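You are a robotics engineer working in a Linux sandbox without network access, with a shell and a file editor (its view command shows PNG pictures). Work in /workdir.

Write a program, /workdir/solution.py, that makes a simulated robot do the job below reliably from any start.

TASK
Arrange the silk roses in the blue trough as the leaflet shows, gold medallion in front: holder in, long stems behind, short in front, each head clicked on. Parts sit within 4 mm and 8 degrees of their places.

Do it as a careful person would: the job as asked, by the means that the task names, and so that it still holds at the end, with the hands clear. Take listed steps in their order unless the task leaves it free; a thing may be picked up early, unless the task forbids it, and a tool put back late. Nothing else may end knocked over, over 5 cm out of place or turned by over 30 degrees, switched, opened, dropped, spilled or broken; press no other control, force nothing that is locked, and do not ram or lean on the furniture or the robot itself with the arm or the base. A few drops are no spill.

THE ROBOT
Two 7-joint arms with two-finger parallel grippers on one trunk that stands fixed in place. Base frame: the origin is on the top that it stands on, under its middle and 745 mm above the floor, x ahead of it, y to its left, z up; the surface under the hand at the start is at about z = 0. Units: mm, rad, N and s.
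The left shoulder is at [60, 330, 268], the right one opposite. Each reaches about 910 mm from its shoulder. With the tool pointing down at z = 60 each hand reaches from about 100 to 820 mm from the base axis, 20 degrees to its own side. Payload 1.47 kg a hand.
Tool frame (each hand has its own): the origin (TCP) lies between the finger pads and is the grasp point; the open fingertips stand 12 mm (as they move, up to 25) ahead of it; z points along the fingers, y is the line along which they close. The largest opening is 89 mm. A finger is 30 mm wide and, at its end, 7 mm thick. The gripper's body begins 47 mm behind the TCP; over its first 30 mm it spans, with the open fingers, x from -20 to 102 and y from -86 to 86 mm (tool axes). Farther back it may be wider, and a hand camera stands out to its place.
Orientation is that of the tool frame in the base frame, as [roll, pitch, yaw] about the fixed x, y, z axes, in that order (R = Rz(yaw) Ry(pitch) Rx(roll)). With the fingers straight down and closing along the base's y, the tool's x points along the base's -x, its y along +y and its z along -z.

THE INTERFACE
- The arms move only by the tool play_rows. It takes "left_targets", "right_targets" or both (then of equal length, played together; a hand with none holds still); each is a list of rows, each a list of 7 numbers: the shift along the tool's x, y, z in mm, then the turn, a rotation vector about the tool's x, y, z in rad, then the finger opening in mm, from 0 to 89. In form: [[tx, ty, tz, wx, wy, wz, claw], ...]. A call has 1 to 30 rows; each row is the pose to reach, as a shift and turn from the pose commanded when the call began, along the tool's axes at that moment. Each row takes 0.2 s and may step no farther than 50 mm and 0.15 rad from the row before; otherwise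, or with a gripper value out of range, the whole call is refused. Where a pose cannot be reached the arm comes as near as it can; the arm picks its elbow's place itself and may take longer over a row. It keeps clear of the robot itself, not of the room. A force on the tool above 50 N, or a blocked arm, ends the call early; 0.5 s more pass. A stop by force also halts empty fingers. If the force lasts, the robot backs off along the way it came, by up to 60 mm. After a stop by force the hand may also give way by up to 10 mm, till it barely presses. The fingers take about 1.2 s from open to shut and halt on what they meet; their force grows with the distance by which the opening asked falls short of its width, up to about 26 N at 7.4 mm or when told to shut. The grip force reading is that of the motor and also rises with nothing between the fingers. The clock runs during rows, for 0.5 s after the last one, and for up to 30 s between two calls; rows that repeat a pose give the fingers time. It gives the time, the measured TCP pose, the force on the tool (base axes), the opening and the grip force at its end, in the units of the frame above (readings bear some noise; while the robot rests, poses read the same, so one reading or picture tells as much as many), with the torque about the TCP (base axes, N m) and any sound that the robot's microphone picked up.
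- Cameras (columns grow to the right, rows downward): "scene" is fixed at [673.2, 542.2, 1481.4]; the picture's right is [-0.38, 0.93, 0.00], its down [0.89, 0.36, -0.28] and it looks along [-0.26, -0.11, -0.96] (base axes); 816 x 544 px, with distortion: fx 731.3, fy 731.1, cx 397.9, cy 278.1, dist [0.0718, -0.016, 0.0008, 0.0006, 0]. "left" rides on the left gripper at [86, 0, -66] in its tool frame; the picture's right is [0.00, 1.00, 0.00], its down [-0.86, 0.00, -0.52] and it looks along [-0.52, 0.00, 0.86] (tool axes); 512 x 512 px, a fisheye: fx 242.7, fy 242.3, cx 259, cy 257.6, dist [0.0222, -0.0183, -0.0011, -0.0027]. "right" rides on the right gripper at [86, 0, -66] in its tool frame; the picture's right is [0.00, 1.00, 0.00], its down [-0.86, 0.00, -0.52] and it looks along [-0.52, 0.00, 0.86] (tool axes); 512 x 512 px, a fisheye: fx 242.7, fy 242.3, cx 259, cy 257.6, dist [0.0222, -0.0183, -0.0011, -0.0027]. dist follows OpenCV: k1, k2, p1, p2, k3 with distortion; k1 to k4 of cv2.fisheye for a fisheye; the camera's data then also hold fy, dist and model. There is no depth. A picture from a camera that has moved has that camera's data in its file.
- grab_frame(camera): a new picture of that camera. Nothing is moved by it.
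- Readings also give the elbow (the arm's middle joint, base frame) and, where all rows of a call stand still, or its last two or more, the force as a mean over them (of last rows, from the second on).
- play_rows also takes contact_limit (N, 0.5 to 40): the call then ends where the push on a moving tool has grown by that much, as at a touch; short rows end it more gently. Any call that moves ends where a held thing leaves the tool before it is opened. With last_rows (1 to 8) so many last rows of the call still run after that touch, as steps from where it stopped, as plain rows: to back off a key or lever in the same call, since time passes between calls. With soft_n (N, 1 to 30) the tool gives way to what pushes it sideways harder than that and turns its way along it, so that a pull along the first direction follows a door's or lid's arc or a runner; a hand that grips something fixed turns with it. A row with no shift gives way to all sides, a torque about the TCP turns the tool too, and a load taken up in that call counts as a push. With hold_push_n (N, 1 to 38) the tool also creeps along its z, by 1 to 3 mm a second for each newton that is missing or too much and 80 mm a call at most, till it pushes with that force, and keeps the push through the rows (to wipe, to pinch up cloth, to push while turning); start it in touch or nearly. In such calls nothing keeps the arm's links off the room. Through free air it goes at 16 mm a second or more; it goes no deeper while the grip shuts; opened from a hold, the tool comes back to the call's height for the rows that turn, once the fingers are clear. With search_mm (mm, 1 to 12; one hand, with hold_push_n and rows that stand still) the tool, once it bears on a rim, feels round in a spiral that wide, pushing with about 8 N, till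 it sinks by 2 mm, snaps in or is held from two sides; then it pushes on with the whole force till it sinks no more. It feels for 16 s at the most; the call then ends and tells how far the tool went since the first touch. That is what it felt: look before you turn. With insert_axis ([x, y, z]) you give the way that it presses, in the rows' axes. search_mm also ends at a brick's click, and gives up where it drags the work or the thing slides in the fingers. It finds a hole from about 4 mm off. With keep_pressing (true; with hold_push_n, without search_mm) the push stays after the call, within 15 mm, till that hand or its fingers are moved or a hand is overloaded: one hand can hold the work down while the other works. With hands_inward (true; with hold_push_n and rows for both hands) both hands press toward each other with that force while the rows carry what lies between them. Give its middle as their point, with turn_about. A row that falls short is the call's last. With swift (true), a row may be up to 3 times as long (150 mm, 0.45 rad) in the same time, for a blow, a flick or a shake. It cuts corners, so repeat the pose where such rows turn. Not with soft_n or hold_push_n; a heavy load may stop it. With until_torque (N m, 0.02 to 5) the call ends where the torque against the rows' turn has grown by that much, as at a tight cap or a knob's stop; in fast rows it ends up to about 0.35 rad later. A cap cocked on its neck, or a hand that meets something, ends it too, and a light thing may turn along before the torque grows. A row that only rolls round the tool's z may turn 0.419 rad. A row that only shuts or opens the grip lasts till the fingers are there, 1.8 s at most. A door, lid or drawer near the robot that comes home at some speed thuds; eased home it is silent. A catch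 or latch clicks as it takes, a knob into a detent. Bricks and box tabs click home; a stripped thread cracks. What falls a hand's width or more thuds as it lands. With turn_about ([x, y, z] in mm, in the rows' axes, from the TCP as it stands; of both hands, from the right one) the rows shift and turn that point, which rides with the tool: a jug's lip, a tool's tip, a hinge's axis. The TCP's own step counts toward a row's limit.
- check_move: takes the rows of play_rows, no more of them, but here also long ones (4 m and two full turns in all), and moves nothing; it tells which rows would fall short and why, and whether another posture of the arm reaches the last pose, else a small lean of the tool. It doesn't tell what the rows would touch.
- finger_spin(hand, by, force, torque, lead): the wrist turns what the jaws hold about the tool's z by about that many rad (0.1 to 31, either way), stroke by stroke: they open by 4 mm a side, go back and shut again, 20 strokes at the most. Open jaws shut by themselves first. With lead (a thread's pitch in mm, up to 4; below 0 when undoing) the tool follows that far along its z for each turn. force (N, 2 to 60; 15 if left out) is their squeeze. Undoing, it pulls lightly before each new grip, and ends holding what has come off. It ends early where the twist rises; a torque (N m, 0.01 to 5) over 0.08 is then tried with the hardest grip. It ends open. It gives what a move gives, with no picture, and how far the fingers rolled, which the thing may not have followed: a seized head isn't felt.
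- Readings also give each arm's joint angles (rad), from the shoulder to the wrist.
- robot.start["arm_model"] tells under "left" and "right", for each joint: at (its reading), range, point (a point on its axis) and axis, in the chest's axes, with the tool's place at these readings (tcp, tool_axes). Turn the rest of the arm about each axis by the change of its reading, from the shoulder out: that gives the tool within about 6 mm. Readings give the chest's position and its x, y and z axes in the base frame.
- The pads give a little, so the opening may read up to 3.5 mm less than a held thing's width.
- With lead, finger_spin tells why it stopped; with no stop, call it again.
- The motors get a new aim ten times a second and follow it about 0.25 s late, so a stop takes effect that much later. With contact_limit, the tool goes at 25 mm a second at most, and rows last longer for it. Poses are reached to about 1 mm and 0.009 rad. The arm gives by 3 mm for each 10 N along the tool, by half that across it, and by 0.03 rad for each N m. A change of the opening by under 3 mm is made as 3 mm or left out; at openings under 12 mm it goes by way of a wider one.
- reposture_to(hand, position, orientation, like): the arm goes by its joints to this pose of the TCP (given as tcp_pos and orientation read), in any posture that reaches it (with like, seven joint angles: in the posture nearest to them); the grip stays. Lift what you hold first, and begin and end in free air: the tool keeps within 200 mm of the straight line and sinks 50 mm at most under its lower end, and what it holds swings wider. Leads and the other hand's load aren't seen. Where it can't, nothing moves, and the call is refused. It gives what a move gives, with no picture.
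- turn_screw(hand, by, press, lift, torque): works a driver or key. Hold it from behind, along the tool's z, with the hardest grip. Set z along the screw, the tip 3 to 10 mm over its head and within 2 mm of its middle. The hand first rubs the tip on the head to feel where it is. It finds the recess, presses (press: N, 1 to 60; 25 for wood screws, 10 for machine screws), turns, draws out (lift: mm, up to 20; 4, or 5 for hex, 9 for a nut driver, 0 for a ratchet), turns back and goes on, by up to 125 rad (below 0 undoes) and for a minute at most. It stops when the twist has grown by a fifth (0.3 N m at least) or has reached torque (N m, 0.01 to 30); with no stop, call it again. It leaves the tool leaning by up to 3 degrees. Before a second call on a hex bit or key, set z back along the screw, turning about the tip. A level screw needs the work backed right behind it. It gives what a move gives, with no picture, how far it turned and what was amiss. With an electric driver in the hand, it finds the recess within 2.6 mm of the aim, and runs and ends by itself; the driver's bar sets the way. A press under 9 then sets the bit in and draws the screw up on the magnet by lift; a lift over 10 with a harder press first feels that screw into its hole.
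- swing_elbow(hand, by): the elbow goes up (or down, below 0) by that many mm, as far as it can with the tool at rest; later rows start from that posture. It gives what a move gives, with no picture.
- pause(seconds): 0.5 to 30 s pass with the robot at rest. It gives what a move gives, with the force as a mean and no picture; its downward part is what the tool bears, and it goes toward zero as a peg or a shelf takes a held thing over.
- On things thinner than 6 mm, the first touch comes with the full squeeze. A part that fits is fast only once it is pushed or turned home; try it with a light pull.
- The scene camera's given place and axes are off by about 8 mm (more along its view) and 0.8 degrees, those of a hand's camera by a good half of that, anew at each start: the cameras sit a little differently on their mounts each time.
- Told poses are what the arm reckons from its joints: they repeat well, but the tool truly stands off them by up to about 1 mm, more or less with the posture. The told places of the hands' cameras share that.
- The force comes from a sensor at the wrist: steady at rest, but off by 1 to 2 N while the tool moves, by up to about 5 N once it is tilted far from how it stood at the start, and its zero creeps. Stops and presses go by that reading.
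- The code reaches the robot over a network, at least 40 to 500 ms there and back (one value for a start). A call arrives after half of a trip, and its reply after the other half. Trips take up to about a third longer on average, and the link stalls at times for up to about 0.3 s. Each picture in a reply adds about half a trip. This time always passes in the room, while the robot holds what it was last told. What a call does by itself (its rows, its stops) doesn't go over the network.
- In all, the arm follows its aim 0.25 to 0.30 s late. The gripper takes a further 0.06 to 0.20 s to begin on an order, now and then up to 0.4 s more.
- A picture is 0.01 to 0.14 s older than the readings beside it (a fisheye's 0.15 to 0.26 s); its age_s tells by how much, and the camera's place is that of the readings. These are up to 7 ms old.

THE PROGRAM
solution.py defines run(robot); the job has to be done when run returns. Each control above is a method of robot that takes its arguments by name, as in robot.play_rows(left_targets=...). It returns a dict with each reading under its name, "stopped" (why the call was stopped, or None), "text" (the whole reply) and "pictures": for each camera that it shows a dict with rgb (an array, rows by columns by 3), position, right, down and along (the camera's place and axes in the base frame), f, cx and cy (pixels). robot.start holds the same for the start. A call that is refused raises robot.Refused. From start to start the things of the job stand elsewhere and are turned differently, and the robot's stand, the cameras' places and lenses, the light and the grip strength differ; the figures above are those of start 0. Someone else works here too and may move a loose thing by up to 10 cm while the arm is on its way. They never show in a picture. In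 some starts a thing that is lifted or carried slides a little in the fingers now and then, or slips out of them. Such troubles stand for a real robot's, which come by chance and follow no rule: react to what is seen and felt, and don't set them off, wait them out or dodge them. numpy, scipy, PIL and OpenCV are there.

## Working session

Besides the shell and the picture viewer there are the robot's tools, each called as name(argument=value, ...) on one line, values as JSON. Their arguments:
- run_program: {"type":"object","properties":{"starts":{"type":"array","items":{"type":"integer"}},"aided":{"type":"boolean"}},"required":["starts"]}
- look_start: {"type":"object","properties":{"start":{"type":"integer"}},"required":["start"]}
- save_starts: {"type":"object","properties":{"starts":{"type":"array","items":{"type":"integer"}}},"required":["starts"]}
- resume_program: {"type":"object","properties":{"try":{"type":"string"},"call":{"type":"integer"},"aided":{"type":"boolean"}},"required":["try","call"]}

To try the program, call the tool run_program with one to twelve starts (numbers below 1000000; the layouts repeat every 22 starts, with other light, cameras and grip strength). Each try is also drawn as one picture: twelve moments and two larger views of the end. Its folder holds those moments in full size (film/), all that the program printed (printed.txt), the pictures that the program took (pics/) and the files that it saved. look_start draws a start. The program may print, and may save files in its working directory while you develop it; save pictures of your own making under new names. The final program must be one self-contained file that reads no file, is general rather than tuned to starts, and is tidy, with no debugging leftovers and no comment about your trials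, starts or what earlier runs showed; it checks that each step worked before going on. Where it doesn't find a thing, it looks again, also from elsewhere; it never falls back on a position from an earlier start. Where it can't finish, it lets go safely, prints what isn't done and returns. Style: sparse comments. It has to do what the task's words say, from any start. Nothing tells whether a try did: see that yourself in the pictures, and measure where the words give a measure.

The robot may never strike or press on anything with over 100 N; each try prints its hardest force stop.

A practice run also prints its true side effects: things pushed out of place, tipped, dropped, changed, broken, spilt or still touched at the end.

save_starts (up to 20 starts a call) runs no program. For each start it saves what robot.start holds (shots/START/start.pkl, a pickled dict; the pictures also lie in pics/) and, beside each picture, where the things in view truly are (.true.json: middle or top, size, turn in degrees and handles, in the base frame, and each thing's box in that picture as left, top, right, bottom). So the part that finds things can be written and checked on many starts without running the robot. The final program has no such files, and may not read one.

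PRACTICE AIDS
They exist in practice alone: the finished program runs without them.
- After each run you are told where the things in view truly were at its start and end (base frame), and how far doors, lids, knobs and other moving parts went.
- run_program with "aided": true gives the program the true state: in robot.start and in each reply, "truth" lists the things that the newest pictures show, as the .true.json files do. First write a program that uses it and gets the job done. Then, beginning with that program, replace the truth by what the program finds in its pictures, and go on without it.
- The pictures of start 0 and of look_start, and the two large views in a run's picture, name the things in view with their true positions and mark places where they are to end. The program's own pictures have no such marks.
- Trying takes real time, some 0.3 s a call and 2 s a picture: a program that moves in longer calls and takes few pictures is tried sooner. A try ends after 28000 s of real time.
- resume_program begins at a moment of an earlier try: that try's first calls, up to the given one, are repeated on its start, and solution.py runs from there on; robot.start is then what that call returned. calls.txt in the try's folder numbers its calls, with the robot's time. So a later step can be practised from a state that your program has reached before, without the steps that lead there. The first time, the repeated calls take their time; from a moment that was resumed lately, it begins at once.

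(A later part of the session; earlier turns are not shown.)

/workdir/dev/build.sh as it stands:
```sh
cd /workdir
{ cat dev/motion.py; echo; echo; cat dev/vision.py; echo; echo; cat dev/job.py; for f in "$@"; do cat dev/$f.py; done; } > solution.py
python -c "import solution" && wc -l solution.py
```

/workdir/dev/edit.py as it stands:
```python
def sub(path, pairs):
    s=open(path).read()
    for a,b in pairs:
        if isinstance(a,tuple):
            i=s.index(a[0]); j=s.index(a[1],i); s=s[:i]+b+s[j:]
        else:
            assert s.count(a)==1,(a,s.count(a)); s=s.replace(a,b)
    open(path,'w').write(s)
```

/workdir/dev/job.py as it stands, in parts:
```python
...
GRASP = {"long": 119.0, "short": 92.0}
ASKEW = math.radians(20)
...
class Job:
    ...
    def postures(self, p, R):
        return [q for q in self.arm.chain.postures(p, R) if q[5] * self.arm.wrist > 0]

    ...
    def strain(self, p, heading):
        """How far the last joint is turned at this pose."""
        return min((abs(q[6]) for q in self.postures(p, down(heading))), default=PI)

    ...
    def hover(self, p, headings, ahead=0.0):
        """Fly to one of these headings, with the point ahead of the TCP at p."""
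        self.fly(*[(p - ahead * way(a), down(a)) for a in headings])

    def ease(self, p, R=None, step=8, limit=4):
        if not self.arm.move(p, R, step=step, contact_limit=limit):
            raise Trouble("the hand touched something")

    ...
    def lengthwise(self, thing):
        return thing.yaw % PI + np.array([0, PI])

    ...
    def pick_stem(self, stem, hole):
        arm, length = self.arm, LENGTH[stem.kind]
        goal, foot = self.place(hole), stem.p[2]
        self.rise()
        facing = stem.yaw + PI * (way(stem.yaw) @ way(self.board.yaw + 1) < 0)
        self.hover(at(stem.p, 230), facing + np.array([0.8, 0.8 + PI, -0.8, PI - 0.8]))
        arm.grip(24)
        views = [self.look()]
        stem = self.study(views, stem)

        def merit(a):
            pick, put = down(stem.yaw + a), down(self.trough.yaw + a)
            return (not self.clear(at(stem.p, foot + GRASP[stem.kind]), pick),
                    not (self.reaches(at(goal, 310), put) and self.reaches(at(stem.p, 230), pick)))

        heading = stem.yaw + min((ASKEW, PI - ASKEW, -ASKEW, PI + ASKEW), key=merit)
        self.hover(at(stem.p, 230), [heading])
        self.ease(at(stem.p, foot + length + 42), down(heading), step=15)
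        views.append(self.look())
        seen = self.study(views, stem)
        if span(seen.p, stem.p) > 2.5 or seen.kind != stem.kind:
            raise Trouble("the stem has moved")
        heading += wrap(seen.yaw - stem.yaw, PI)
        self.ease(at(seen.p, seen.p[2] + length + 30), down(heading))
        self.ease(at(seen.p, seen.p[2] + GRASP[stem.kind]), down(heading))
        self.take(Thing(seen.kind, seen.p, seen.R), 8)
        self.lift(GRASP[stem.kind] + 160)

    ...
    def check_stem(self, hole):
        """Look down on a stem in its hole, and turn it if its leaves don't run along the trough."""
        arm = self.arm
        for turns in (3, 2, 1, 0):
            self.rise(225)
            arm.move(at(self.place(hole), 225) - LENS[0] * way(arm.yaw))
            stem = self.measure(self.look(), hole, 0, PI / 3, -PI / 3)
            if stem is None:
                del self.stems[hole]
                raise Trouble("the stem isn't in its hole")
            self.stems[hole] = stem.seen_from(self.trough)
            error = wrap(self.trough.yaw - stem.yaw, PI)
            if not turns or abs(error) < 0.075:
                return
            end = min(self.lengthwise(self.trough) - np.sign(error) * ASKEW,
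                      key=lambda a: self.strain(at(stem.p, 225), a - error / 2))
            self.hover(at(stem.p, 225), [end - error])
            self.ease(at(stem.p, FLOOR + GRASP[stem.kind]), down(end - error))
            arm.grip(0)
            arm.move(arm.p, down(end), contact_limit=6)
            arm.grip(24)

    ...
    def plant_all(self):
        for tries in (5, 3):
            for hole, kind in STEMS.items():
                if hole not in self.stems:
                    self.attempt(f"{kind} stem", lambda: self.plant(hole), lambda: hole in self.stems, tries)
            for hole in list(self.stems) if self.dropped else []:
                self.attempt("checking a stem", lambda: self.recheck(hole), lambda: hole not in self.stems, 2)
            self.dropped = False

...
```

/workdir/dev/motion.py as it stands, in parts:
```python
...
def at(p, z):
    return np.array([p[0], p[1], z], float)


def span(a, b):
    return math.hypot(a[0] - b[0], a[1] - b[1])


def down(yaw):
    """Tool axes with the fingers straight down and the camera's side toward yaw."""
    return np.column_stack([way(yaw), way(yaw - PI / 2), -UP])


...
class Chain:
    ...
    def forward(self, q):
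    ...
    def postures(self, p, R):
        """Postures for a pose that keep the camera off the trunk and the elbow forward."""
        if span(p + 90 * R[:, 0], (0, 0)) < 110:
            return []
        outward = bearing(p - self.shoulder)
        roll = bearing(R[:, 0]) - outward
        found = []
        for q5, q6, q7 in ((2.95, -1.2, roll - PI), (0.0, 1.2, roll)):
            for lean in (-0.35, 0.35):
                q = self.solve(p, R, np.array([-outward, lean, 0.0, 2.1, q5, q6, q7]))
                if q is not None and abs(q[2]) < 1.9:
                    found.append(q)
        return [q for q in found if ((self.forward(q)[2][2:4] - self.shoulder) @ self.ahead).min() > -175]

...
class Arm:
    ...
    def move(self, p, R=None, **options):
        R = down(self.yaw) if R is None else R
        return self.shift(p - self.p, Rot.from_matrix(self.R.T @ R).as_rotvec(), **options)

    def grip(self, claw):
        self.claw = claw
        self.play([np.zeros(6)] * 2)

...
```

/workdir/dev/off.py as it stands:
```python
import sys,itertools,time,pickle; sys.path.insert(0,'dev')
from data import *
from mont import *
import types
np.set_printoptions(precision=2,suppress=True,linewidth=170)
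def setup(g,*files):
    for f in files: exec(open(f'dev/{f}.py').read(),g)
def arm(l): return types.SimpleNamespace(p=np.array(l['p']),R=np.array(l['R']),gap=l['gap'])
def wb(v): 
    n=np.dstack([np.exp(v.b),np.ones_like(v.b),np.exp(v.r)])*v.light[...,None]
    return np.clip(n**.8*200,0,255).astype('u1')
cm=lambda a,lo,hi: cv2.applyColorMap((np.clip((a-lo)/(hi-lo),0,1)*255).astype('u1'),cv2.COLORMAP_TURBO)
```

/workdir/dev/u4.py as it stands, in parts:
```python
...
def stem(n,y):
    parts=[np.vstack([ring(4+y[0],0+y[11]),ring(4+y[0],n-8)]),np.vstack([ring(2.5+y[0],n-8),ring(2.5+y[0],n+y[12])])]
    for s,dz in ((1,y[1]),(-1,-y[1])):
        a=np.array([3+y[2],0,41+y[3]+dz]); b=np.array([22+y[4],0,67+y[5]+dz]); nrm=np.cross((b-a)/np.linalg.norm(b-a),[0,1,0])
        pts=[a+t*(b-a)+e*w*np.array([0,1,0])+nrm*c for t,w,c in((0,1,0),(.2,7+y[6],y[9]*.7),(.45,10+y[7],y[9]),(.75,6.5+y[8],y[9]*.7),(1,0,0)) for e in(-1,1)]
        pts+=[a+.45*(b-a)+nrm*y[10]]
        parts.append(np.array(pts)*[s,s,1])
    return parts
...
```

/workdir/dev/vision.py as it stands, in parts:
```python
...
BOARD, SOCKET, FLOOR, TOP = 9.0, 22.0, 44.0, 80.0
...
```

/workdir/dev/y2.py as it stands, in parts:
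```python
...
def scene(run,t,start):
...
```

run_program(starts=[8,11,17,20,16,3,10,9], aided=true)

```text
start 8: the program ran to its end; ended at 1055 s after 526 calls; force stops 0; side effects: none; picture: runs/043_start8/film.png
truly, at the start (base frame, mm): blue flower trough middle [307.0, 278.0, 47.0], turned 90.0 degrees; green stem holder middle [452.0, 278.0, 43.0], turned 90.0 degrees; long rose stem middle [283.0, -52.0, 73.0], turned -180.0 degrees; long rose stem middle [283.0, 23.0, 73.0], turned -180.0 degrees; long rose stem middle [283.0, 98.0, 73.0], turned -180.0 degrees; short rose stem middle [413.0, -52.0, 56.0], turned -180.0 degrees; short rose stem middle [413.0, 23.0, 56.0], turned -180.0 degrees; short rose stem middle [413.0, 98.0, 56.0], turned -180.0 degrees; white silk rose middle [411.0, 535.0, 42.0], turned 90.0 degrees; red silk rose middle [291.0, 453.0, 42.0], turned 90.0 degrees; white silk rose middle [291.0, 617.0, 42.0], turned 90.0 degrees; pink silk rose middle [411.0, 453.0, 42.0], turned 90.0 degrees; yellow silk rose middle [411.0, 617.0, 42.0], turned 90.0 degrees; pink silk rose middle [291.0, 535.0, 42.0], turned 90.0 degrees; rose leaflet middle [23.0, 669.0, 133.0], turned 82.0 degrees; brown work board middle [352.0, 278.0, 16.0], turned 90.0 degrees
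truly, at the end (base frame, mm): blue flower trough middle [307.0, 278.0, 47.0], turned 90.0 degrees; green stem holder middle [306.0, 276.0, 70.0], turned 90.0 degrees; long rose stem middle [278.0, 342.0, 108.0], turned 89.0 degrees; long rose stem middle [278.0, 209.0, 108.0], turned -90.0 degrees; long rose stem middle [278.0, 276.0, 108.0], turned 92.0 degrees; short rose stem middle [334.0, 210.0, 91.0], turned 91.0 degrees; short rose stem middle [334.0, 342.0, 91.0], turned 90.0 degrees; short rose stem middle [334.0, 276.0, 91.0], turned 90.0 degrees; white silk rose middle [411.0, 535.0, 42.0], turned 90.0 degrees; red silk rose middle [291.0, 453.0, 42.0], turned 90.0 degrees; white silk rose middle [291.0, 617.0, 42.0], turned 90.0 degrees; pink silk rose middle [411.0, 453.0, 42.0], turned 90.0 degrees; yellow silk rose middle [411.0, 617.0, 42.0], turned 90.0 degrees; pink silk rose middle [291.0, 535.0, 42.0], turned 90.0 degrees; brown work board middle [352.0, 278.0, 16.0], turned 90.0 degrees
long stem: it slipped out of the fingers (long)
long stem: it slipped out of the fingers (long)
long stem: the fingers don't get down beside the stem
long stem: the grip missed (long)
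long stem: the hand touched something

start 11: the program ran to its end; ended at 831 s after 426 calls; force stops 0; side effects: none; picture: runs/043_start11/film.png
truly, at the start (base frame, mm): blue flower trough middle [263.0, 199.0, 47.0], turned -61.0 degrees; green stem holder middle [418.0, 238.0, 43.0], turned 91.0 degrees; long rose stem middle [254.0, -95.0, 73.0], turned -179.0 degrees; long rose stem middle [253.0, -20.0, 73.0], turned -179.0 degrees; long rose stem middle [252.0, 55.0, 73.0], turned -179.0 degrees; short rose stem middle [384.0, -92.0, 56.0], turned -179.0 degrees; short rose stem middle [383.0, -17.0, 56.0], turned -179.0 degrees; short rose stem middle [382.0, 58.0, 56.0], turned -179.0 degrees; white silk rose middle [373.0, 495.0, 42.0], turned 91.0 degrees; red silk rose middle [255.0, 410.0, 42.0], turned 91.0 degrees; white silk rose middle [252.0, 574.0, 42.0], turned 91.0 degrees; pink silk rose middle [375.0, 413.0, 42.0], turned 91.0 degrees; yellow silk rose middle [372.0, 577.0, 42.0], turned 91.0 degrees; pink silk rose middle [253.0, 492.0, 42.0], turned 91.0 degrees; brown work board middle [318.0, 237.0, 16.0], turned 91.0 degrees
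truly, at the end (base frame, mm): blue flower trough middle [263.0, 199.0, 47.0], turned -61.0 degrees; green stem holder middle [262.0, 198.0, 70.0], turned 119.0 degrees; long rose stem middle [318.0, 155.0, 108.0], turned -62.0 degrees; long rose stem middle [254.0, 270.0, 108.0], turned -65.0 degrees; long rose stem middle [286.0, 212.0, 108.0], turned -61.0 degrees; short rose stem middle [269.0, 127.0, 91.0], turned -61.0 degrees; short rose stem middle [237.0, 185.0, 91.0], turned -61.0 degrees; short rose stem middle [206.0, 243.0, 91.0], turned -62.0 degrees; white silk rose middle [373.0, 495.0, 42.0], turned 91.0 degrees; red silk rose middle [255.0, 410.0, 42.0], turned 91.0 degrees; white silk rose middle [252.0, 574.0, 42.0], turned 91.0 degrees; pink silk rose middle [375.0, 413.0, 42.0], turned 91.0 degrees; yellow silk rose middle [372.0, 577.0, 42.0], turned 91.0 degrees; pink silk rose middle [253.0, 492.0, 42.0], turned 91.0 degrees; brown work board middle [318.0, 237.0, 16.0], turned 91.0 degrees
long stem: it slipped out of the fingers (long)
short stem: it slipped out of the fingers (short)

start 17: the program ran to its end; ended at 1248 s after 606 calls; force stops 0; side effects: none; picture: runs/043_start17/film.png
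truly, at the start (base frame, mm): blue flower trough middle [307.0, 314.0, 47.0], turned 88.0 degrees; green stem holder middle [452.0, 310.0, 43.0], turned 88.0 degrees; long rose stem middle [271.0, -15.0, 73.0], turned 178.0 degrees; long rose stem middle [274.0, 60.0, 73.0], turned 178.0 degrees; long rose stem middle [276.0, 135.0, 73.0], turned 178.0 degrees; short rose stem middle [401.0, -19.0, 56.0], turned 178.0 degrees; short rose stem middle [404.0, 56.0, 56.0], turned 178.0 degrees; short rose stem middle [406.0, 131.0, 56.0], turned 178.0 degrees; white silk rose middle [420.0, 568.0, 42.0], turned 88.0 degrees; red silk rose middle [297.0, 490.0, 42.0], turned 88.0 degrees; white silk rose middle [302.0, 653.0, 42.0], turned 88.0 degrees; pink silk rose middle [417.0, 486.0, 42.0], turned 88.0 degrees; yellow silk rose middle [422.0, 650.0, 42.0], turned 88.0 degrees; pink silk rose middle [300.0, 572.0, 42.0], turned 88.0 degrees; brown work board middle [352.0, 313.0, 16.0], turned 88.0 degrees
truly, at the end (base frame, mm): blue flower trough middle [307.0, 314.0, 47.0], turned 88.0 degrees; green stem holder middle [305.0, 314.0, 70.0], turned 88.0 degrees; long rose stem middle [275.0, 250.0, 108.0], turned 89.0 degrees; long rose stem middle [280.0, 382.0, 108.0], turned 87.0 degrees; long rose stem middle [278.0, 316.0, 108.0], turned 88.0 degrees; short rose stem middle [336.0, 379.0, 91.0], turned 87.0 degrees; short rose stem middle [334.0, 313.0, 91.0], turned 88.0 degrees; short rose stem middle [330.0, 247.0, 91.0], turned -91.0 degrees; white silk rose middle [420.0, 568.0, 42.0], turned 88.0 degrees; red silk rose middle [297.0, 490.0, 42.0], turned 88.0 degrees; white silk rose middle [302.0, 653.0, 42.0], turned 88.0 degrees; pink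 silk rose middle [417.0, 486.0, 42.0], turned 88.0 degrees; yellow silk rose middle [422.0, 650.0, 42.0], turned 88.0 degrees; pink silk rose middle [300.0, 571.0, 42.0], turned 88.0 degrees; brown work board middle [352.0, 313.0, 16.0], turned 88.0 degrees
long stem: it slipped out of the fingers (long)
long stem: it slipped out of the fingers (long)
short stem: it slipped out of the fingers (short)

start 20: the program ran to its end; ended at 1062 s after 559 calls; force stops 0; side effects: none; picture: runs/043_start20/film.png
truly, at the start (base frame, mm): blue flower trough middle [388.0, 239.0, 47.0], turned 46.0 degrees; green stem holder middle [492.0, 138.0, 43.0], turned 46.0 degrees; long rose stem middle [140.0, 21.0, 73.0], turned 136.0 degrees; long rose stem middle [192.0, 74.0, 73.0], turned 136.0 degrees; long rose stem middle [245.0, 128.0, 73.0], turned 136.0 degrees; short rose stem middle [233.0, -70.0, 56.0], turned 136.0 degrees; short rose stem middle [285.0, -17.0, 56.0], turned 136.0 degrees; short rose stem middle [338.0, 37.0, 56.0], turned 136.0 degrees; white silk rose middle [643.0, 349.0, 42.0], turned 46.0 degrees; red silk rose middle [500.0, 375.0, 42.0], turned 46.0 degrees; white silk rose middle [615.0, 492.0, 42.0], turned 46.0 degrees; pink silk rose middle [586.0, 291.0, 42.0], turned 46.0 degrees; yellow silk rose middle [701.0, 408.0, 42.0], turned 46.0 degrees; pink silk rose middle [558.0, 433.0, 42.0], turned 46.0 degrees; rose leaflet middle [334.0, 631.0, 133.0], turned 56.0 degrees; brown work board middle [421.0, 208.0, 16.0], turned 46.0 degrees
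truly, at the end (base frame, mm): blue flower trough middle [388.0, 239.0, 47.0], turned 46.0 degrees; green stem holder middle [388.0, 238.0, 70.0], turned 47.0 degrees; long rose stem middle [322.0, 209.0, 108.0], turned 46.0 degrees; long rose stem middle [413.0, 306.0, 108.0], turned 46.0 degrees; long rose stem middle [367.0, 258.0, 108.0], turned 46.0 degrees; short rose stem middle [363.0, 171.0, 91.0], turned 51.0 degrees; short rose stem middle [408.0, 218.0, 91.0], turned 46.0 degrees; short rose stem middle [454.0, 267.0, 91.0], turned -137.0 degrees; white silk rose middle [643.0, 349.0, 42.0], turned 46.0 degrees; red silk rose middle [500.0, 375.0, 42.0], turned 46.0 degrees; white silk rose middle [615.0, 492.0, 42.0], turned 46.0 degrees; pink silk rose middle [586.0, 291.0, 42.0], turned 46.0 degrees; yellow silk rose middle [701.0, 408.0, 42.0], turned 46.0 degrees; pink silk rose middle [558.0, 433.0, 42.0], turned 46.0 degrees; brown work board middle [421.0, 208.0, 16.0], turned 46.0 degrees
short stem: it slipped out of the fingers (short)
short stem: it slipped out of the fingers (short)
short stem: a place is out of reach
short stem: the hand touched something
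short stem: the fingers don't get down beside the stem

start 16: the program ran to its end; ended at 1133 s after 502 calls; force stops 0; side effects: none; picture: runs/043_start16/film.png
truly, at the start (base frame, mm): blue flower trough middle [299.0, 312.0, 47.0], turned 90.0 degrees; green stem holder middle [444.0, 312.0, 43.0], turned 90.0 degrees; long rose stem middle [276.0, -18.0, 73.0], turned -180.0 degrees; long rose stem middle [276.0, 57.0, 73.0], turned -180.0 degrees; long rose stem middle [275.0, 132.0, 73.0], turned -180.0 degrees; short rose stem middle [471.0, -80.0, 11.0], turned 58.0 degrees; short rose stem middle [406.0, 57.0, 56.0], turned -180.0 degrees; short rose stem middle [405.0, 132.0, 56.0], turned -180.0 degrees; white silk rose middle [403.0, 569.0, 42.0], turned 90.0 degrees; red silk rose middle [284.0, 487.0, 42.0], turned 90.0 degrees; white silk rose middle [283.0, 651.0, 42.0], turned 90.0 degrees; pink silk rose middle [404.0, 487.0, 42.0], turned 90.0 degrees; yellow silk rose middle [403.0, 651.0, 42.0], turned 90.0 degrees; pink silk rose middle [283.0, 569.0, 42.0], turned 90.0 degrees; rose leaflet middle [22.0, 658.0, 133.0], turned 97.0 degrees
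truly, at the end (base frame, mm): blue flower trough middle [300.0, 312.0, 47.0], turned 90.0 degrees; green stem holder middle [299.0, 311.0, 70.0], turned 91.0 degrees; long rose stem middle [270.0, 377.0, 108.0], turned 90.0 degrees; long rose stem middle [271.0, 312.0, 108.0], turned 91.0 degrees; long rose stem middle [272.0, 245.0, 108.0], turned 90.0 degrees; short rose stem middle [328.0, 245.0, 91.0], turned -91.0 degrees; short rose stem middle [326.0, 378.0, 91.0], turned 92.0 degrees; short rose stem middle [327.0, 312.0, 91.0], turned 91.0 degrees; white silk rose middle [403.0, 569.0, 42.0], turned 90.0 degrees; red silk rose middle [284.0, 487.0, 42.0], turned 90.0 degrees; white silk rose middle [283.0, 651.0, 42.0], turned 90.0 degrees; pink silk rose middle [404.0, 487.0, 42.0], turned 90.0 degrees; yellow silk rose middle [403.0, 651.0, 42.0], turned 90.0 degrees; pink silk rose middle [283.0, 569.0, 42.0], turned 90.0 degrees; brown work board middle [345.0, 312.0, 16.0], turned 90.0 degrees
long stem: it slipped out of the fingers (long)
short stem: it slipped out of the fingers (short)

start 3: the program ran to its end; ended at 1162 s after 590 calls; force stops 0; side effects: none; picture: runs/043_start3/film.png
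truly, at the start (base frame, mm): blue flower trough middle [307.0, 272.0, 47.0], turned 89.0 degrees; green stem holder middle [452.0, 270.0, 43.0], turned 89.0 degrees; long rose stem middle [278.0, -58.0, 73.0], turned 179.0 degrees; long rose stem middle [279.0, 17.0, 73.0], turned 179.0 degrees; long rose stem middle [280.0, 92.0, 73.0], turned 179.0 degrees; short rose stem middle [408.0, -59.0, 56.0], turned 179.0 degrees; short rose stem middle [409.0, 16.0, 56.0], turned 179.0 degrees; short rose stem middle [410.0, 91.0, 56.0], turned 179.0 degrees; white silk rose middle [414.0, 528.0, 42.0], turned 89.0 degrees; red silk rose middle [293.0, 447.0, 42.0], turned 89.0 degrees; white silk rose middle [295.0, 611.0, 42.0], turned 89.0 degrees; pink silk rose middle [413.0, 446.0, 42.0], turned 89.0 degrees; yellow silk rose middle [415.0, 610.0, 42.0], turned 89.0 degrees; pink silk rose middle [294.0, 529.0, 42.0], turned 89.0 degrees; brown work board middle [352.0, 271.0, 16.0], turned 89.0 degrees; rose leaflet middle [11.0, 619.0, 133.0], turned 72.0 degrees
truly, at the end (base frame, mm): blue flower trough middle [307.0, 272.0, 47.0], turned 89.0 degrees; green stem holder middle [305.0, 270.0, 70.0], turned 89.0 degrees; long rose stem middle [276.0, 205.0, 108.0], turned 90.0 degrees; long rose stem middle [278.0, 337.0, 108.0], turned 89.0 degrees; long rose stem middle [277.0, 270.0, 108.0], turned 90.0 degrees; short rose stem middle [334.0, 336.0, 91.0], turned 89.0 degrees; short rose stem middle [333.0, 270.0, 91.0], turned 89.0 degrees; short rose stem middle [332.0, 204.0, 91.0], turned 90.0 degrees; white silk rose middle [414.0, 528.0, 42.0], turned 89.0 degrees; red silk rose middle [293.0, 447.0, 42.0], turned 89.0 degrees; white silk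 rose middle [295.0, 611.0, 42.0], turned 89.0 degrees; pink silk rose middle [413.0, 446.0, 42.0], turned 89.0 degrees; yellow silk rose middle [415.0, 610.0, 42.0], turned 89.0 degrees; pink silk rose middle [294.0, 529.0, 42.0], turned 89.0 degrees; brown work board middle [352.0, 271.0, 16.0], turned 89.0 degrees
long stem: it slipped out of the fingers (long)
short stem: it slipped out of the fingers (short)
short stem: the hand touched something

start 10: the program ran to its end; ended at 916 s after 510 calls; force stops 0; side effects: none; picture: runs/043_start10/film.png
truly, at the start (base frame, mm): blue flower trough middle [257.0, 328.0, 47.0], turned -75.0 degrees; green stem holder middle [421.0, 311.0, 43.0], turned 92.0 degrees; long rose stem middle [262.0, -25.0, 73.0], turned -178.0 degrees; long rose stem middle [260.0, 50.0, 73.0], turned -178.0 degrees; long rose stem middle [257.0, 125.0, 73.0], turned -178.0 degrees; short rose stem middle [392.0, -20.0, 56.0], turned -178.0 degrees; short rose stem middle [390.0, 55.0, 56.0], turned -178.0 degrees; short rose stem middle [387.0, 130.0, 56.0], turned -178.0 degrees; white silk rose middle [372.0, 566.0, 42.0], turned 92.0 degrees; red silk rose middle [255.0, 480.0, 42.0], turned 92.0 degrees; white silk rose middle [249.0, 644.0, 42.0], turned 92.0 degrees; pink silk rose middle [374.0, 484.0, 42.0], turned 92.0 degrees; yellow silk rose middle [369.0, 648.0, 42.0], turned 92.0 degrees; pink silk rose middle [252.0, 562.0, 42.0], turned 92.0 degrees; brown work board middle [321.0, 307.0, 16.0], turned 92.0 degrees
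truly, at the end (base frame, mm): blue flower trough middle [257.0, 328.0, 47.0], turned -75.0 degrees; green stem holder middle [257.0, 329.0, 70.0], turned 105.0 degrees; long rose stem middle [267.0, 400.0, 108.0], turned -76.0 degrees; long rose stem middle [300.0, 272.0, 108.0], turned -76.0 degrees; long rose stem middle [284.0, 336.0, 108.0], turned -76.0 degrees; short rose stem middle [246.0, 259.0, 91.0], turned -75.0 degrees; short rose stem middle [213.0, 385.0, 91.0], turned -6.0 degrees; short rose stem middle [229.0, 321.0, 91.0], turned -75.0 degrees; white silk rose middle [372.0, 566.0, 42.0], turned 92.0 degrees; red silk rose middle [255.0, 480.0, 42.0], turned 92.0 degrees; white silk rose middle [249.0, 644.0, 42.0], turned 92.0 degrees; pink silk rose middle [374.0, 484.0, 42.0], turned 92.0 degrees; yellow silk rose middle [369.0, 648.0, 42.0], turned 92.0 degrees; pink silk rose middle [252.0, 562.0, 42.0], turned 92.0 degrees; brown work board middle [321.0, 307.0, 16.0], turned 92.0 degrees; rose leaflet middle [24.0, 654.0, 133.0], turned 90.0 degrees
long stem: it slipped out of the fingers (long)
short stem: it slipped out of the fingers (short)
short stem: a place is out of reach
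checking a stem: a place is out of reach
checking a stem: a place is out of reach

start 9: the program ran to its end; ended at 1208 s after 574 calls; force stops 0; side effects: none; picture: runs/043_start9/film.png
truly, at the start (base frame, mm): blue flower trough middle [303.0, 331.0, 47.0], turned 87.0 degrees; green stem holder middle [448.0, 323.0, 43.0], turned 87.0 degrees; long rose stem middle [260.0, 3.0, 73.0], turned 177.0 degrees; long rose stem middle [264.0, 77.0, 73.0], turned 177.0 degrees; long rose stem middle [268.0, 152.0, 73.0], turned 177.0 degrees; short rose stem middle [370.0, -21.0, 56.0], turned -40.0 degrees; short rose stem middle [394.0, 70.0, 56.0], turned 177.0 degrees; short rose stem middle [396.0, 161.0, 56.0], turned 15.0 degrees; white silk rose middle [422.0, 582.0, 42.0], turned 87.0 degrees; red silk rose middle [298.0, 506.0, 42.0], turned 87.0 degrees; white silk rose middle [307.0, 670.0, 42.0], turned 87.0 degrees; pink silk rose middle [418.0, 500.0, 42.0], turned 87.0 degrees; yellow silk rose middle [427.0, 663.0, 42.0], turned 87.0 degrees; pink silk rose middle [302.0, 588.0, 42.0], turned 87.0 degrees; rose leaflet middle [-47.0, 619.0, 133.0], turned 87.0 degrees; brown work board middle [348.0, 328.0, 16.0], turned 87.0 degrees
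truly, at the end (base frame, mm): blue flower trough middle [303.0, 331.0, 47.0], turned 87.0 degrees; green stem holder middle [303.0, 330.0, 70.0], turned 87.0 degrees; long rose stem middle [271.0, 267.0, 108.0], turned 90.0 degrees; long rose stem middle [279.0, 398.0, 108.0], turned 86.0 degrees; long rose stem middle [274.0, 333.0, 108.0], turned 86.0 degrees; short rose stem middle [335.0, 395.0, 91.0], turned 87.0 degrees; short rose stem middle [331.0, 329.0, 91.0], turned 87.0 degrees; short rose stem middle [327.0, 263.0, 91.0], turned -93.0 degrees; white silk rose middle [422.0, 582.0, 42.0], turned 87.0 degrees; red silk rose middle [298.0, 506.0, 42.0], turned 87.0 degrees; white silk rose middle [307.0, 670.0, 42.0], turned 87.0 degrees; pink silk rose middle [418.0, 500.0, 42.0], turned 87.0 degrees; yellow silk rose middle [427.0, 663.0, 42.0], turned 87.0 degrees; pink silk rose middle [302.0, 588.0, 42.0], turned 87.0 degrees; brown work board middle [348.0, 328.0, 16.0], turned 87.0 degrees
long stem: it slipped out of the fingers (long)
long stem: the fingers don't get down beside the stem
long stem: the fingers don't get down beside the stem
long stem: the hand touched something
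short stem: it slipped out of the fingers (short)
```

```bash
cd /workdir && for s in 10 20 8 3 9; do echo == $s; grep -B4 -E "TROUBLE (a place|the hand|the grip|the fingers)" runs/043_start$s/dbg.txt | sed 's/\["stopped in row \([0-9]*\) (left hand): the force on the tool.*/STOP \1/' | tr -s ' ' | cut -c1-170; done
```

```text
== 10
 841.8 peck True
 841.8 put_stem 
 848.5 stand_up 
 849.9 look 85 check_stem<plant [235.4 301.4 225.4] 1.84 23.6
 854.5 TROUBLE a place is out of reach
--
 876.1 look 88 check_stem<recheck [290.1 316.8 225.2] 1.84 23.6
 882.3 look 89 check_stem<recheck [253.4 237.4 224.6] 1.84 23.6
 889.1 look 90 check_stem<recheck [270.4 174.8 224. ] 1.84 23.6
 895.8 look 91 check_stem<recheck [235.3 300.9 225.2] 1.84 23.6
 900.2 TROUBLE a place is out of reach
 906.8 look 92 check_stem<recheck [235.4 302. 224.8] 1.84 23.6
 911.3 TROUBLE a place is out of reach
== 20
 604.3 look 77 study_fallen<g [225.7 -80.1 134.6] 0.63 15.6
 614.2 look 78 study_fallen<g [225.3 -80.1 135.6] 2.73 15.6
 614.2 fit best_fit short [242.92 -43.52 58.62] d [0.03 0.59 0.04] dyaw 0.0 share 0.95 err [1.13 2.15 2.83] yaw 0.4 tilt 119.3/118
 614.2 study_fallen short [227.13 -80.85 35.83] -113 lean 119 share 0.95 err [1.13 2.15 2.83] yaw 0.4 tilt 119.3/118
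 632.8 TROUBLE a place is out of reach
--
 701.4 look 87 study_fallen<g [226.6 -80.8 134.4] 2.73 16.3
 701.4 fit best_fit short [242.87 -43.54 58.31] d [0.08 0.1 0.75] dyaw 0.3 share 0.95 err [1.02 2.19 2.46] yaw 0.3 tilt 119.4/118
 701.4 study_fallen short [227.02 -80.81 35.46] -113 lean 119 share 0.95 err [1.02 2.19 2.46] yaw 0.3 tilt 119.4/118
 717.3 X [ 214.9 -109.8 65.3] [ 0.3 -0.5 -0.4] STOP 4
 717.3 TROUBLE the hand touched something
--
 789.7 look 97 study_fallen<g [217.1 -79. 115. ] 2.97 15.6
 789.7 fit best_fit short [225.02 -30.86 13.84] d [0.24 0.05 1. ] dyaw 0.0 share 0.83 err [-0.65 1.69 1.92] yaw 178.4 tilt 82.5/84
 789.7 study_fallen short [217.35 -76.31 19.92] -100 lean 82 share 0.83 err [-0.65 1.69 1.92] yaw 178.4 tilt 82.5/84
 807.2 X [221.4 -54.2 56. ] [0.1 0. 0.6] STOP 3
 807.2 TROUBLE the fingers don't get down beside the stem
== 8
 379.6 look 59 study_fallen<g [224.3 319.9 121. ] -2.73 15.5
 379.6 fit best_fit long [198.01 378.04 25.77] d [ -9.16 4.72 -26.59] dyaw -3.3 share 0.94 err [-0.03 0.77 2.62] yaw 0.2 tilt 94.6/95
 379.6 study_fallen long [223.97 319.77 20.62] -66 lean 95 share 0.94 err [-0.03 0.77 2.62] yaw 0.2 tilt 94.6/95
 397.0 X [198.8 357.4 68.2] [ 0.1 -0.7 0.1] ["left hand out of reach, approached as far as the arm can: row 2 (row 2: the arm would meet the robot's body; short by 4.0 mm
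 397.0 TROUBLE the fingers don't get down beside the stem
--
 471.2 look 67 study_fallen<g [224.6 319.1 142.1] 1.46 16.5
 482.0 look 68 study_fallen<g [223.9 319. 116.8] -2.73 16.5
 482.0 fit best_fit long [231.8 284.27 -16.56] d [-1.43 2.25 -2.41] dyaw -2.6 share 0.66 err [ 2.42 3.63 16.39] yaw -83.4 tilt 37.3/95
 482.0 study_fallen long [226.42 322.63 34.39] 98 lean 37 share 0.66 err [ 2.42 3.63 16.39] yaw -83.4 tilt 37.3/95
 516.9 TROUBLE the grip missed (long)
--
 586.8 look 78 study_fallen<g [224. 320.2 120. ] -2.73 15.5
 586.8 fit best_fit long [198.31 378.02 26.32] d [ -8.17 3.74 -27.51] dyaw 5.8 share 0.93 err [0.21 0.74 2.89] yaw -0.4 tilt 94.9/95
 586.8 study_fallen long [224.21 319.74 20.89] -66 lean 95 share 0.93 err [0.21 0.74 2.89] yaw -0.4 tilt 94.9/95
 603.7 X [193.6 371.5 73.2] [-0.5 -0.1 -0.4] ["left hand out of reach, approached as far as the arm can: row 4 (row 4: the arm would meet the robot's body; short by 5.0 m
 603.7 TROUBLE the hand touched something
== 3
 761.1 look 84 study_fallen<g [379.5 237. 158.7] -1.54 15.5
 761.1 fit best_fit short [358.09 237.78 95.01] d [ 0.18 -0.08 0.14] dyaw 1.4 share 0.95 err [-1.55 -0.23 4.81] yaw -0.3 tilt 149.8/151
 761.1 study_fallen short [381.45 237.77 54.81] -0 lean 150 share 0.95 err [-1.55 -0.23 4.81] yaw -0.3 tilt 149.8/151
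 781.7 X [400. 238.4 77.9] [ 0. -0.8 0.4] STOP 4
 781.7 TROUBLE the hand touched something
== 9
 347.8 look 51 study_fallen<g [250.7 128.9 120.5] 3.08 15.6
 347.8 fit best_fit long [255.64 190.87 26.61] d [-0.15 -0.44 -0.78] dyaw -0.0 share 0.83 err [-1.2 0.25 2.82] yaw 179.5 tilt 95.2/95
 347.8 study_fallen long [251.8 127.25 20.82] -93 lean 95 share 0.83 err [-1.2 0.25 2.82] yaw 179.5 tilt 95.2/95
 367.2 X [251.1 109.3 46.9] [ 0.1 -0.2 0.3] ['left hand out of reach, approached as far as the arm can: row 8 (row 8: joint 1, 7 at its end (1 is at the shoulder); short 
 367.2 TROUBLE the fingers don't get down beside the stem
--
 429.9 look 61 study_fallen<g [251.3 129.5 119. ] 3.08 16.4
 429.9 fit best_fit long [255.57 190.99 25.88] d [ 0.06 -0.58 0.14] dyaw -0.4 share 0.84 err [-1.17 0.31 2.63] yaw 179.5 tilt 94.7/95
 429.9 study_fallen long [251.83 127.31 20.63] -93 lean 95 share 0.84 err [-1.17 0.31 2.63] yaw 179.5 tilt 94.7/95
 448.8 X [255.1 166.6 56.3] [ 0.3 -0.4 1.7] STOP 6
 448.8 TROUBLE the fingers don't get down beside the stem
--
 507.8 look 70 study_fallen<g [250.4 128.5 118.2] 3.08 16.0
 507.8 fit best_fit long [255.81 190.98 26.41] d [-0.29 -0.37 -1.09] dyaw -0.1 share 0.83 err [-1.1 0.35 2.78] yaw 179.3 tilt 95.0/95
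 507.8 study_fallen long [251.9 127.35 20.78] -94 lean 95 share 0.83 err [-1.1 0.35 2.78] yaw 179.3 tilt 95.0/95
 524.2 X [249.1 79.7 80.9] [ 0.5 -0.2 0.1] ['left hand out of reach, approached as far as the arm can: row 2 (row 2: joint 1, 7 at its end (1 is at the shoulder); short b
 524.2 TROUBLE the hand touched something
```

```bash
cd /workdir && awk '{ if ($0 ~ / (84[5-9]|85[0-9])\.[0-9]/) print }' runs/043_start10/calls.txt | cut -c1-260 | tail -12; tail -3 runs/043_start10/calls.txt | cut -c1-200; cat > dev/y4.py <<'EOF'
from y2 import *
job=scene('043_start10',850,10)
p=np.array([213,385,225.])
for a in np.arange(0,6.3,0.3):
    print(round(a,1),[(q[[2,5,6]].round(1).tolist()) for q in job.arm.chain.postures(p,down(a))], len(job.arm.chain.postures(at(p,136),down(a))))
EOF
python dev/y4.py
```

```text
438 848.5 s reposture_to
439 849.9 s play_rows
440 850.3 s grab_frame
441 852.6 s reposture_to
442 854.5 s reposture_to
443 856.6 s play_rows
444 858.0 s play_rows
482 913.5 s play_rows
483 915.0 s play_rows
484 915.4 s grab_frame
0.0 [] 0
0.3 [[-0.3, -1.2, -2.8]] 1
0.6 [[-0.3, -1.2, -2.5]] 1
0.9 [[-0.3, -1.2, -2.2]] 1
1.2 [[-0.3, -1.2, -1.9]] 1
1.5 [[-0.3, -1.2, -1.6]] 1
1.8 [[-0.3, -1.2, -1.3]] 1
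2.1 [[-0.3, -1.2, -1.0]] 1
2.4 [[-0.3, -1.2, -0.7]] 1
2.7 [[-0.3, -1.2, -0.4]] 1
3.0 [[-0.3, -1.2, -0.1]] 1
3.3 [[-0.3, -1.2, 0.2]] 1
3.6 [[-0.3, -1.2, 0.5]] 1
3.9 [[-0.3, -1.2, 0.8]] 1
4.2 [[-0.3, -1.2, 1.1]] 1
4.5 [[-0.3, -1.2, 1.4]] 1
4.8 [[-0.3, -1.2, 1.7]] 1
5.1 [[-0.3, -1.2, 2.0]] 1
5.4 [[-0.3, -1.2, 2.3]] 1
5.7 [[-0.3, -1.2, 2.6]] 1
6.0 [[-0.3, -1.2, 2.9]] 1
```

```bash
cd /workdir/dev && cat > y5.py <<'EOF'
from edit import sub
sub('motion.py', [
 ('''keep the camera off the trunk and the elbow forward."""
        if span(p + 90 * R[:, 0], (0, 0)) < 110:''', '''keep the camera off the robot's columns and the elbow forward."""
        if min(span(p + 90 * R[:, 0], column) for column in ((0, 0), self.shoulder)) < 110:'''),
])
sub('job.py', [
 (('            end = min(self.lengthwise', '            arm.grip(24)\n\n    def study_fallen'), '''            above, headings = at(stem.p, 225), self.lengthwise(self.trough) - np.sign(error) * ASKEW - error
            self.hover(above, sorted(headings, key=lambda a: max(self.strain(above, a), self.strain(above, a + error))))
            self.ease(at(stem.p, FLOOR + GRASP[stem.kind]))
            arm.grip(0)
            arm.move(arm.p, down(arm.yaw + error), contact_limit=6)
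'''),
 ('for tries in (5, 3):', 'for tries in (6, 4):'),
])
EOF
python y5.py; cd .. && sh dev/build.sh dbg drop && awk 'length>120' dev/motion.py dev/vision.py dev/job.py
```

```text
1398 solution.py
```

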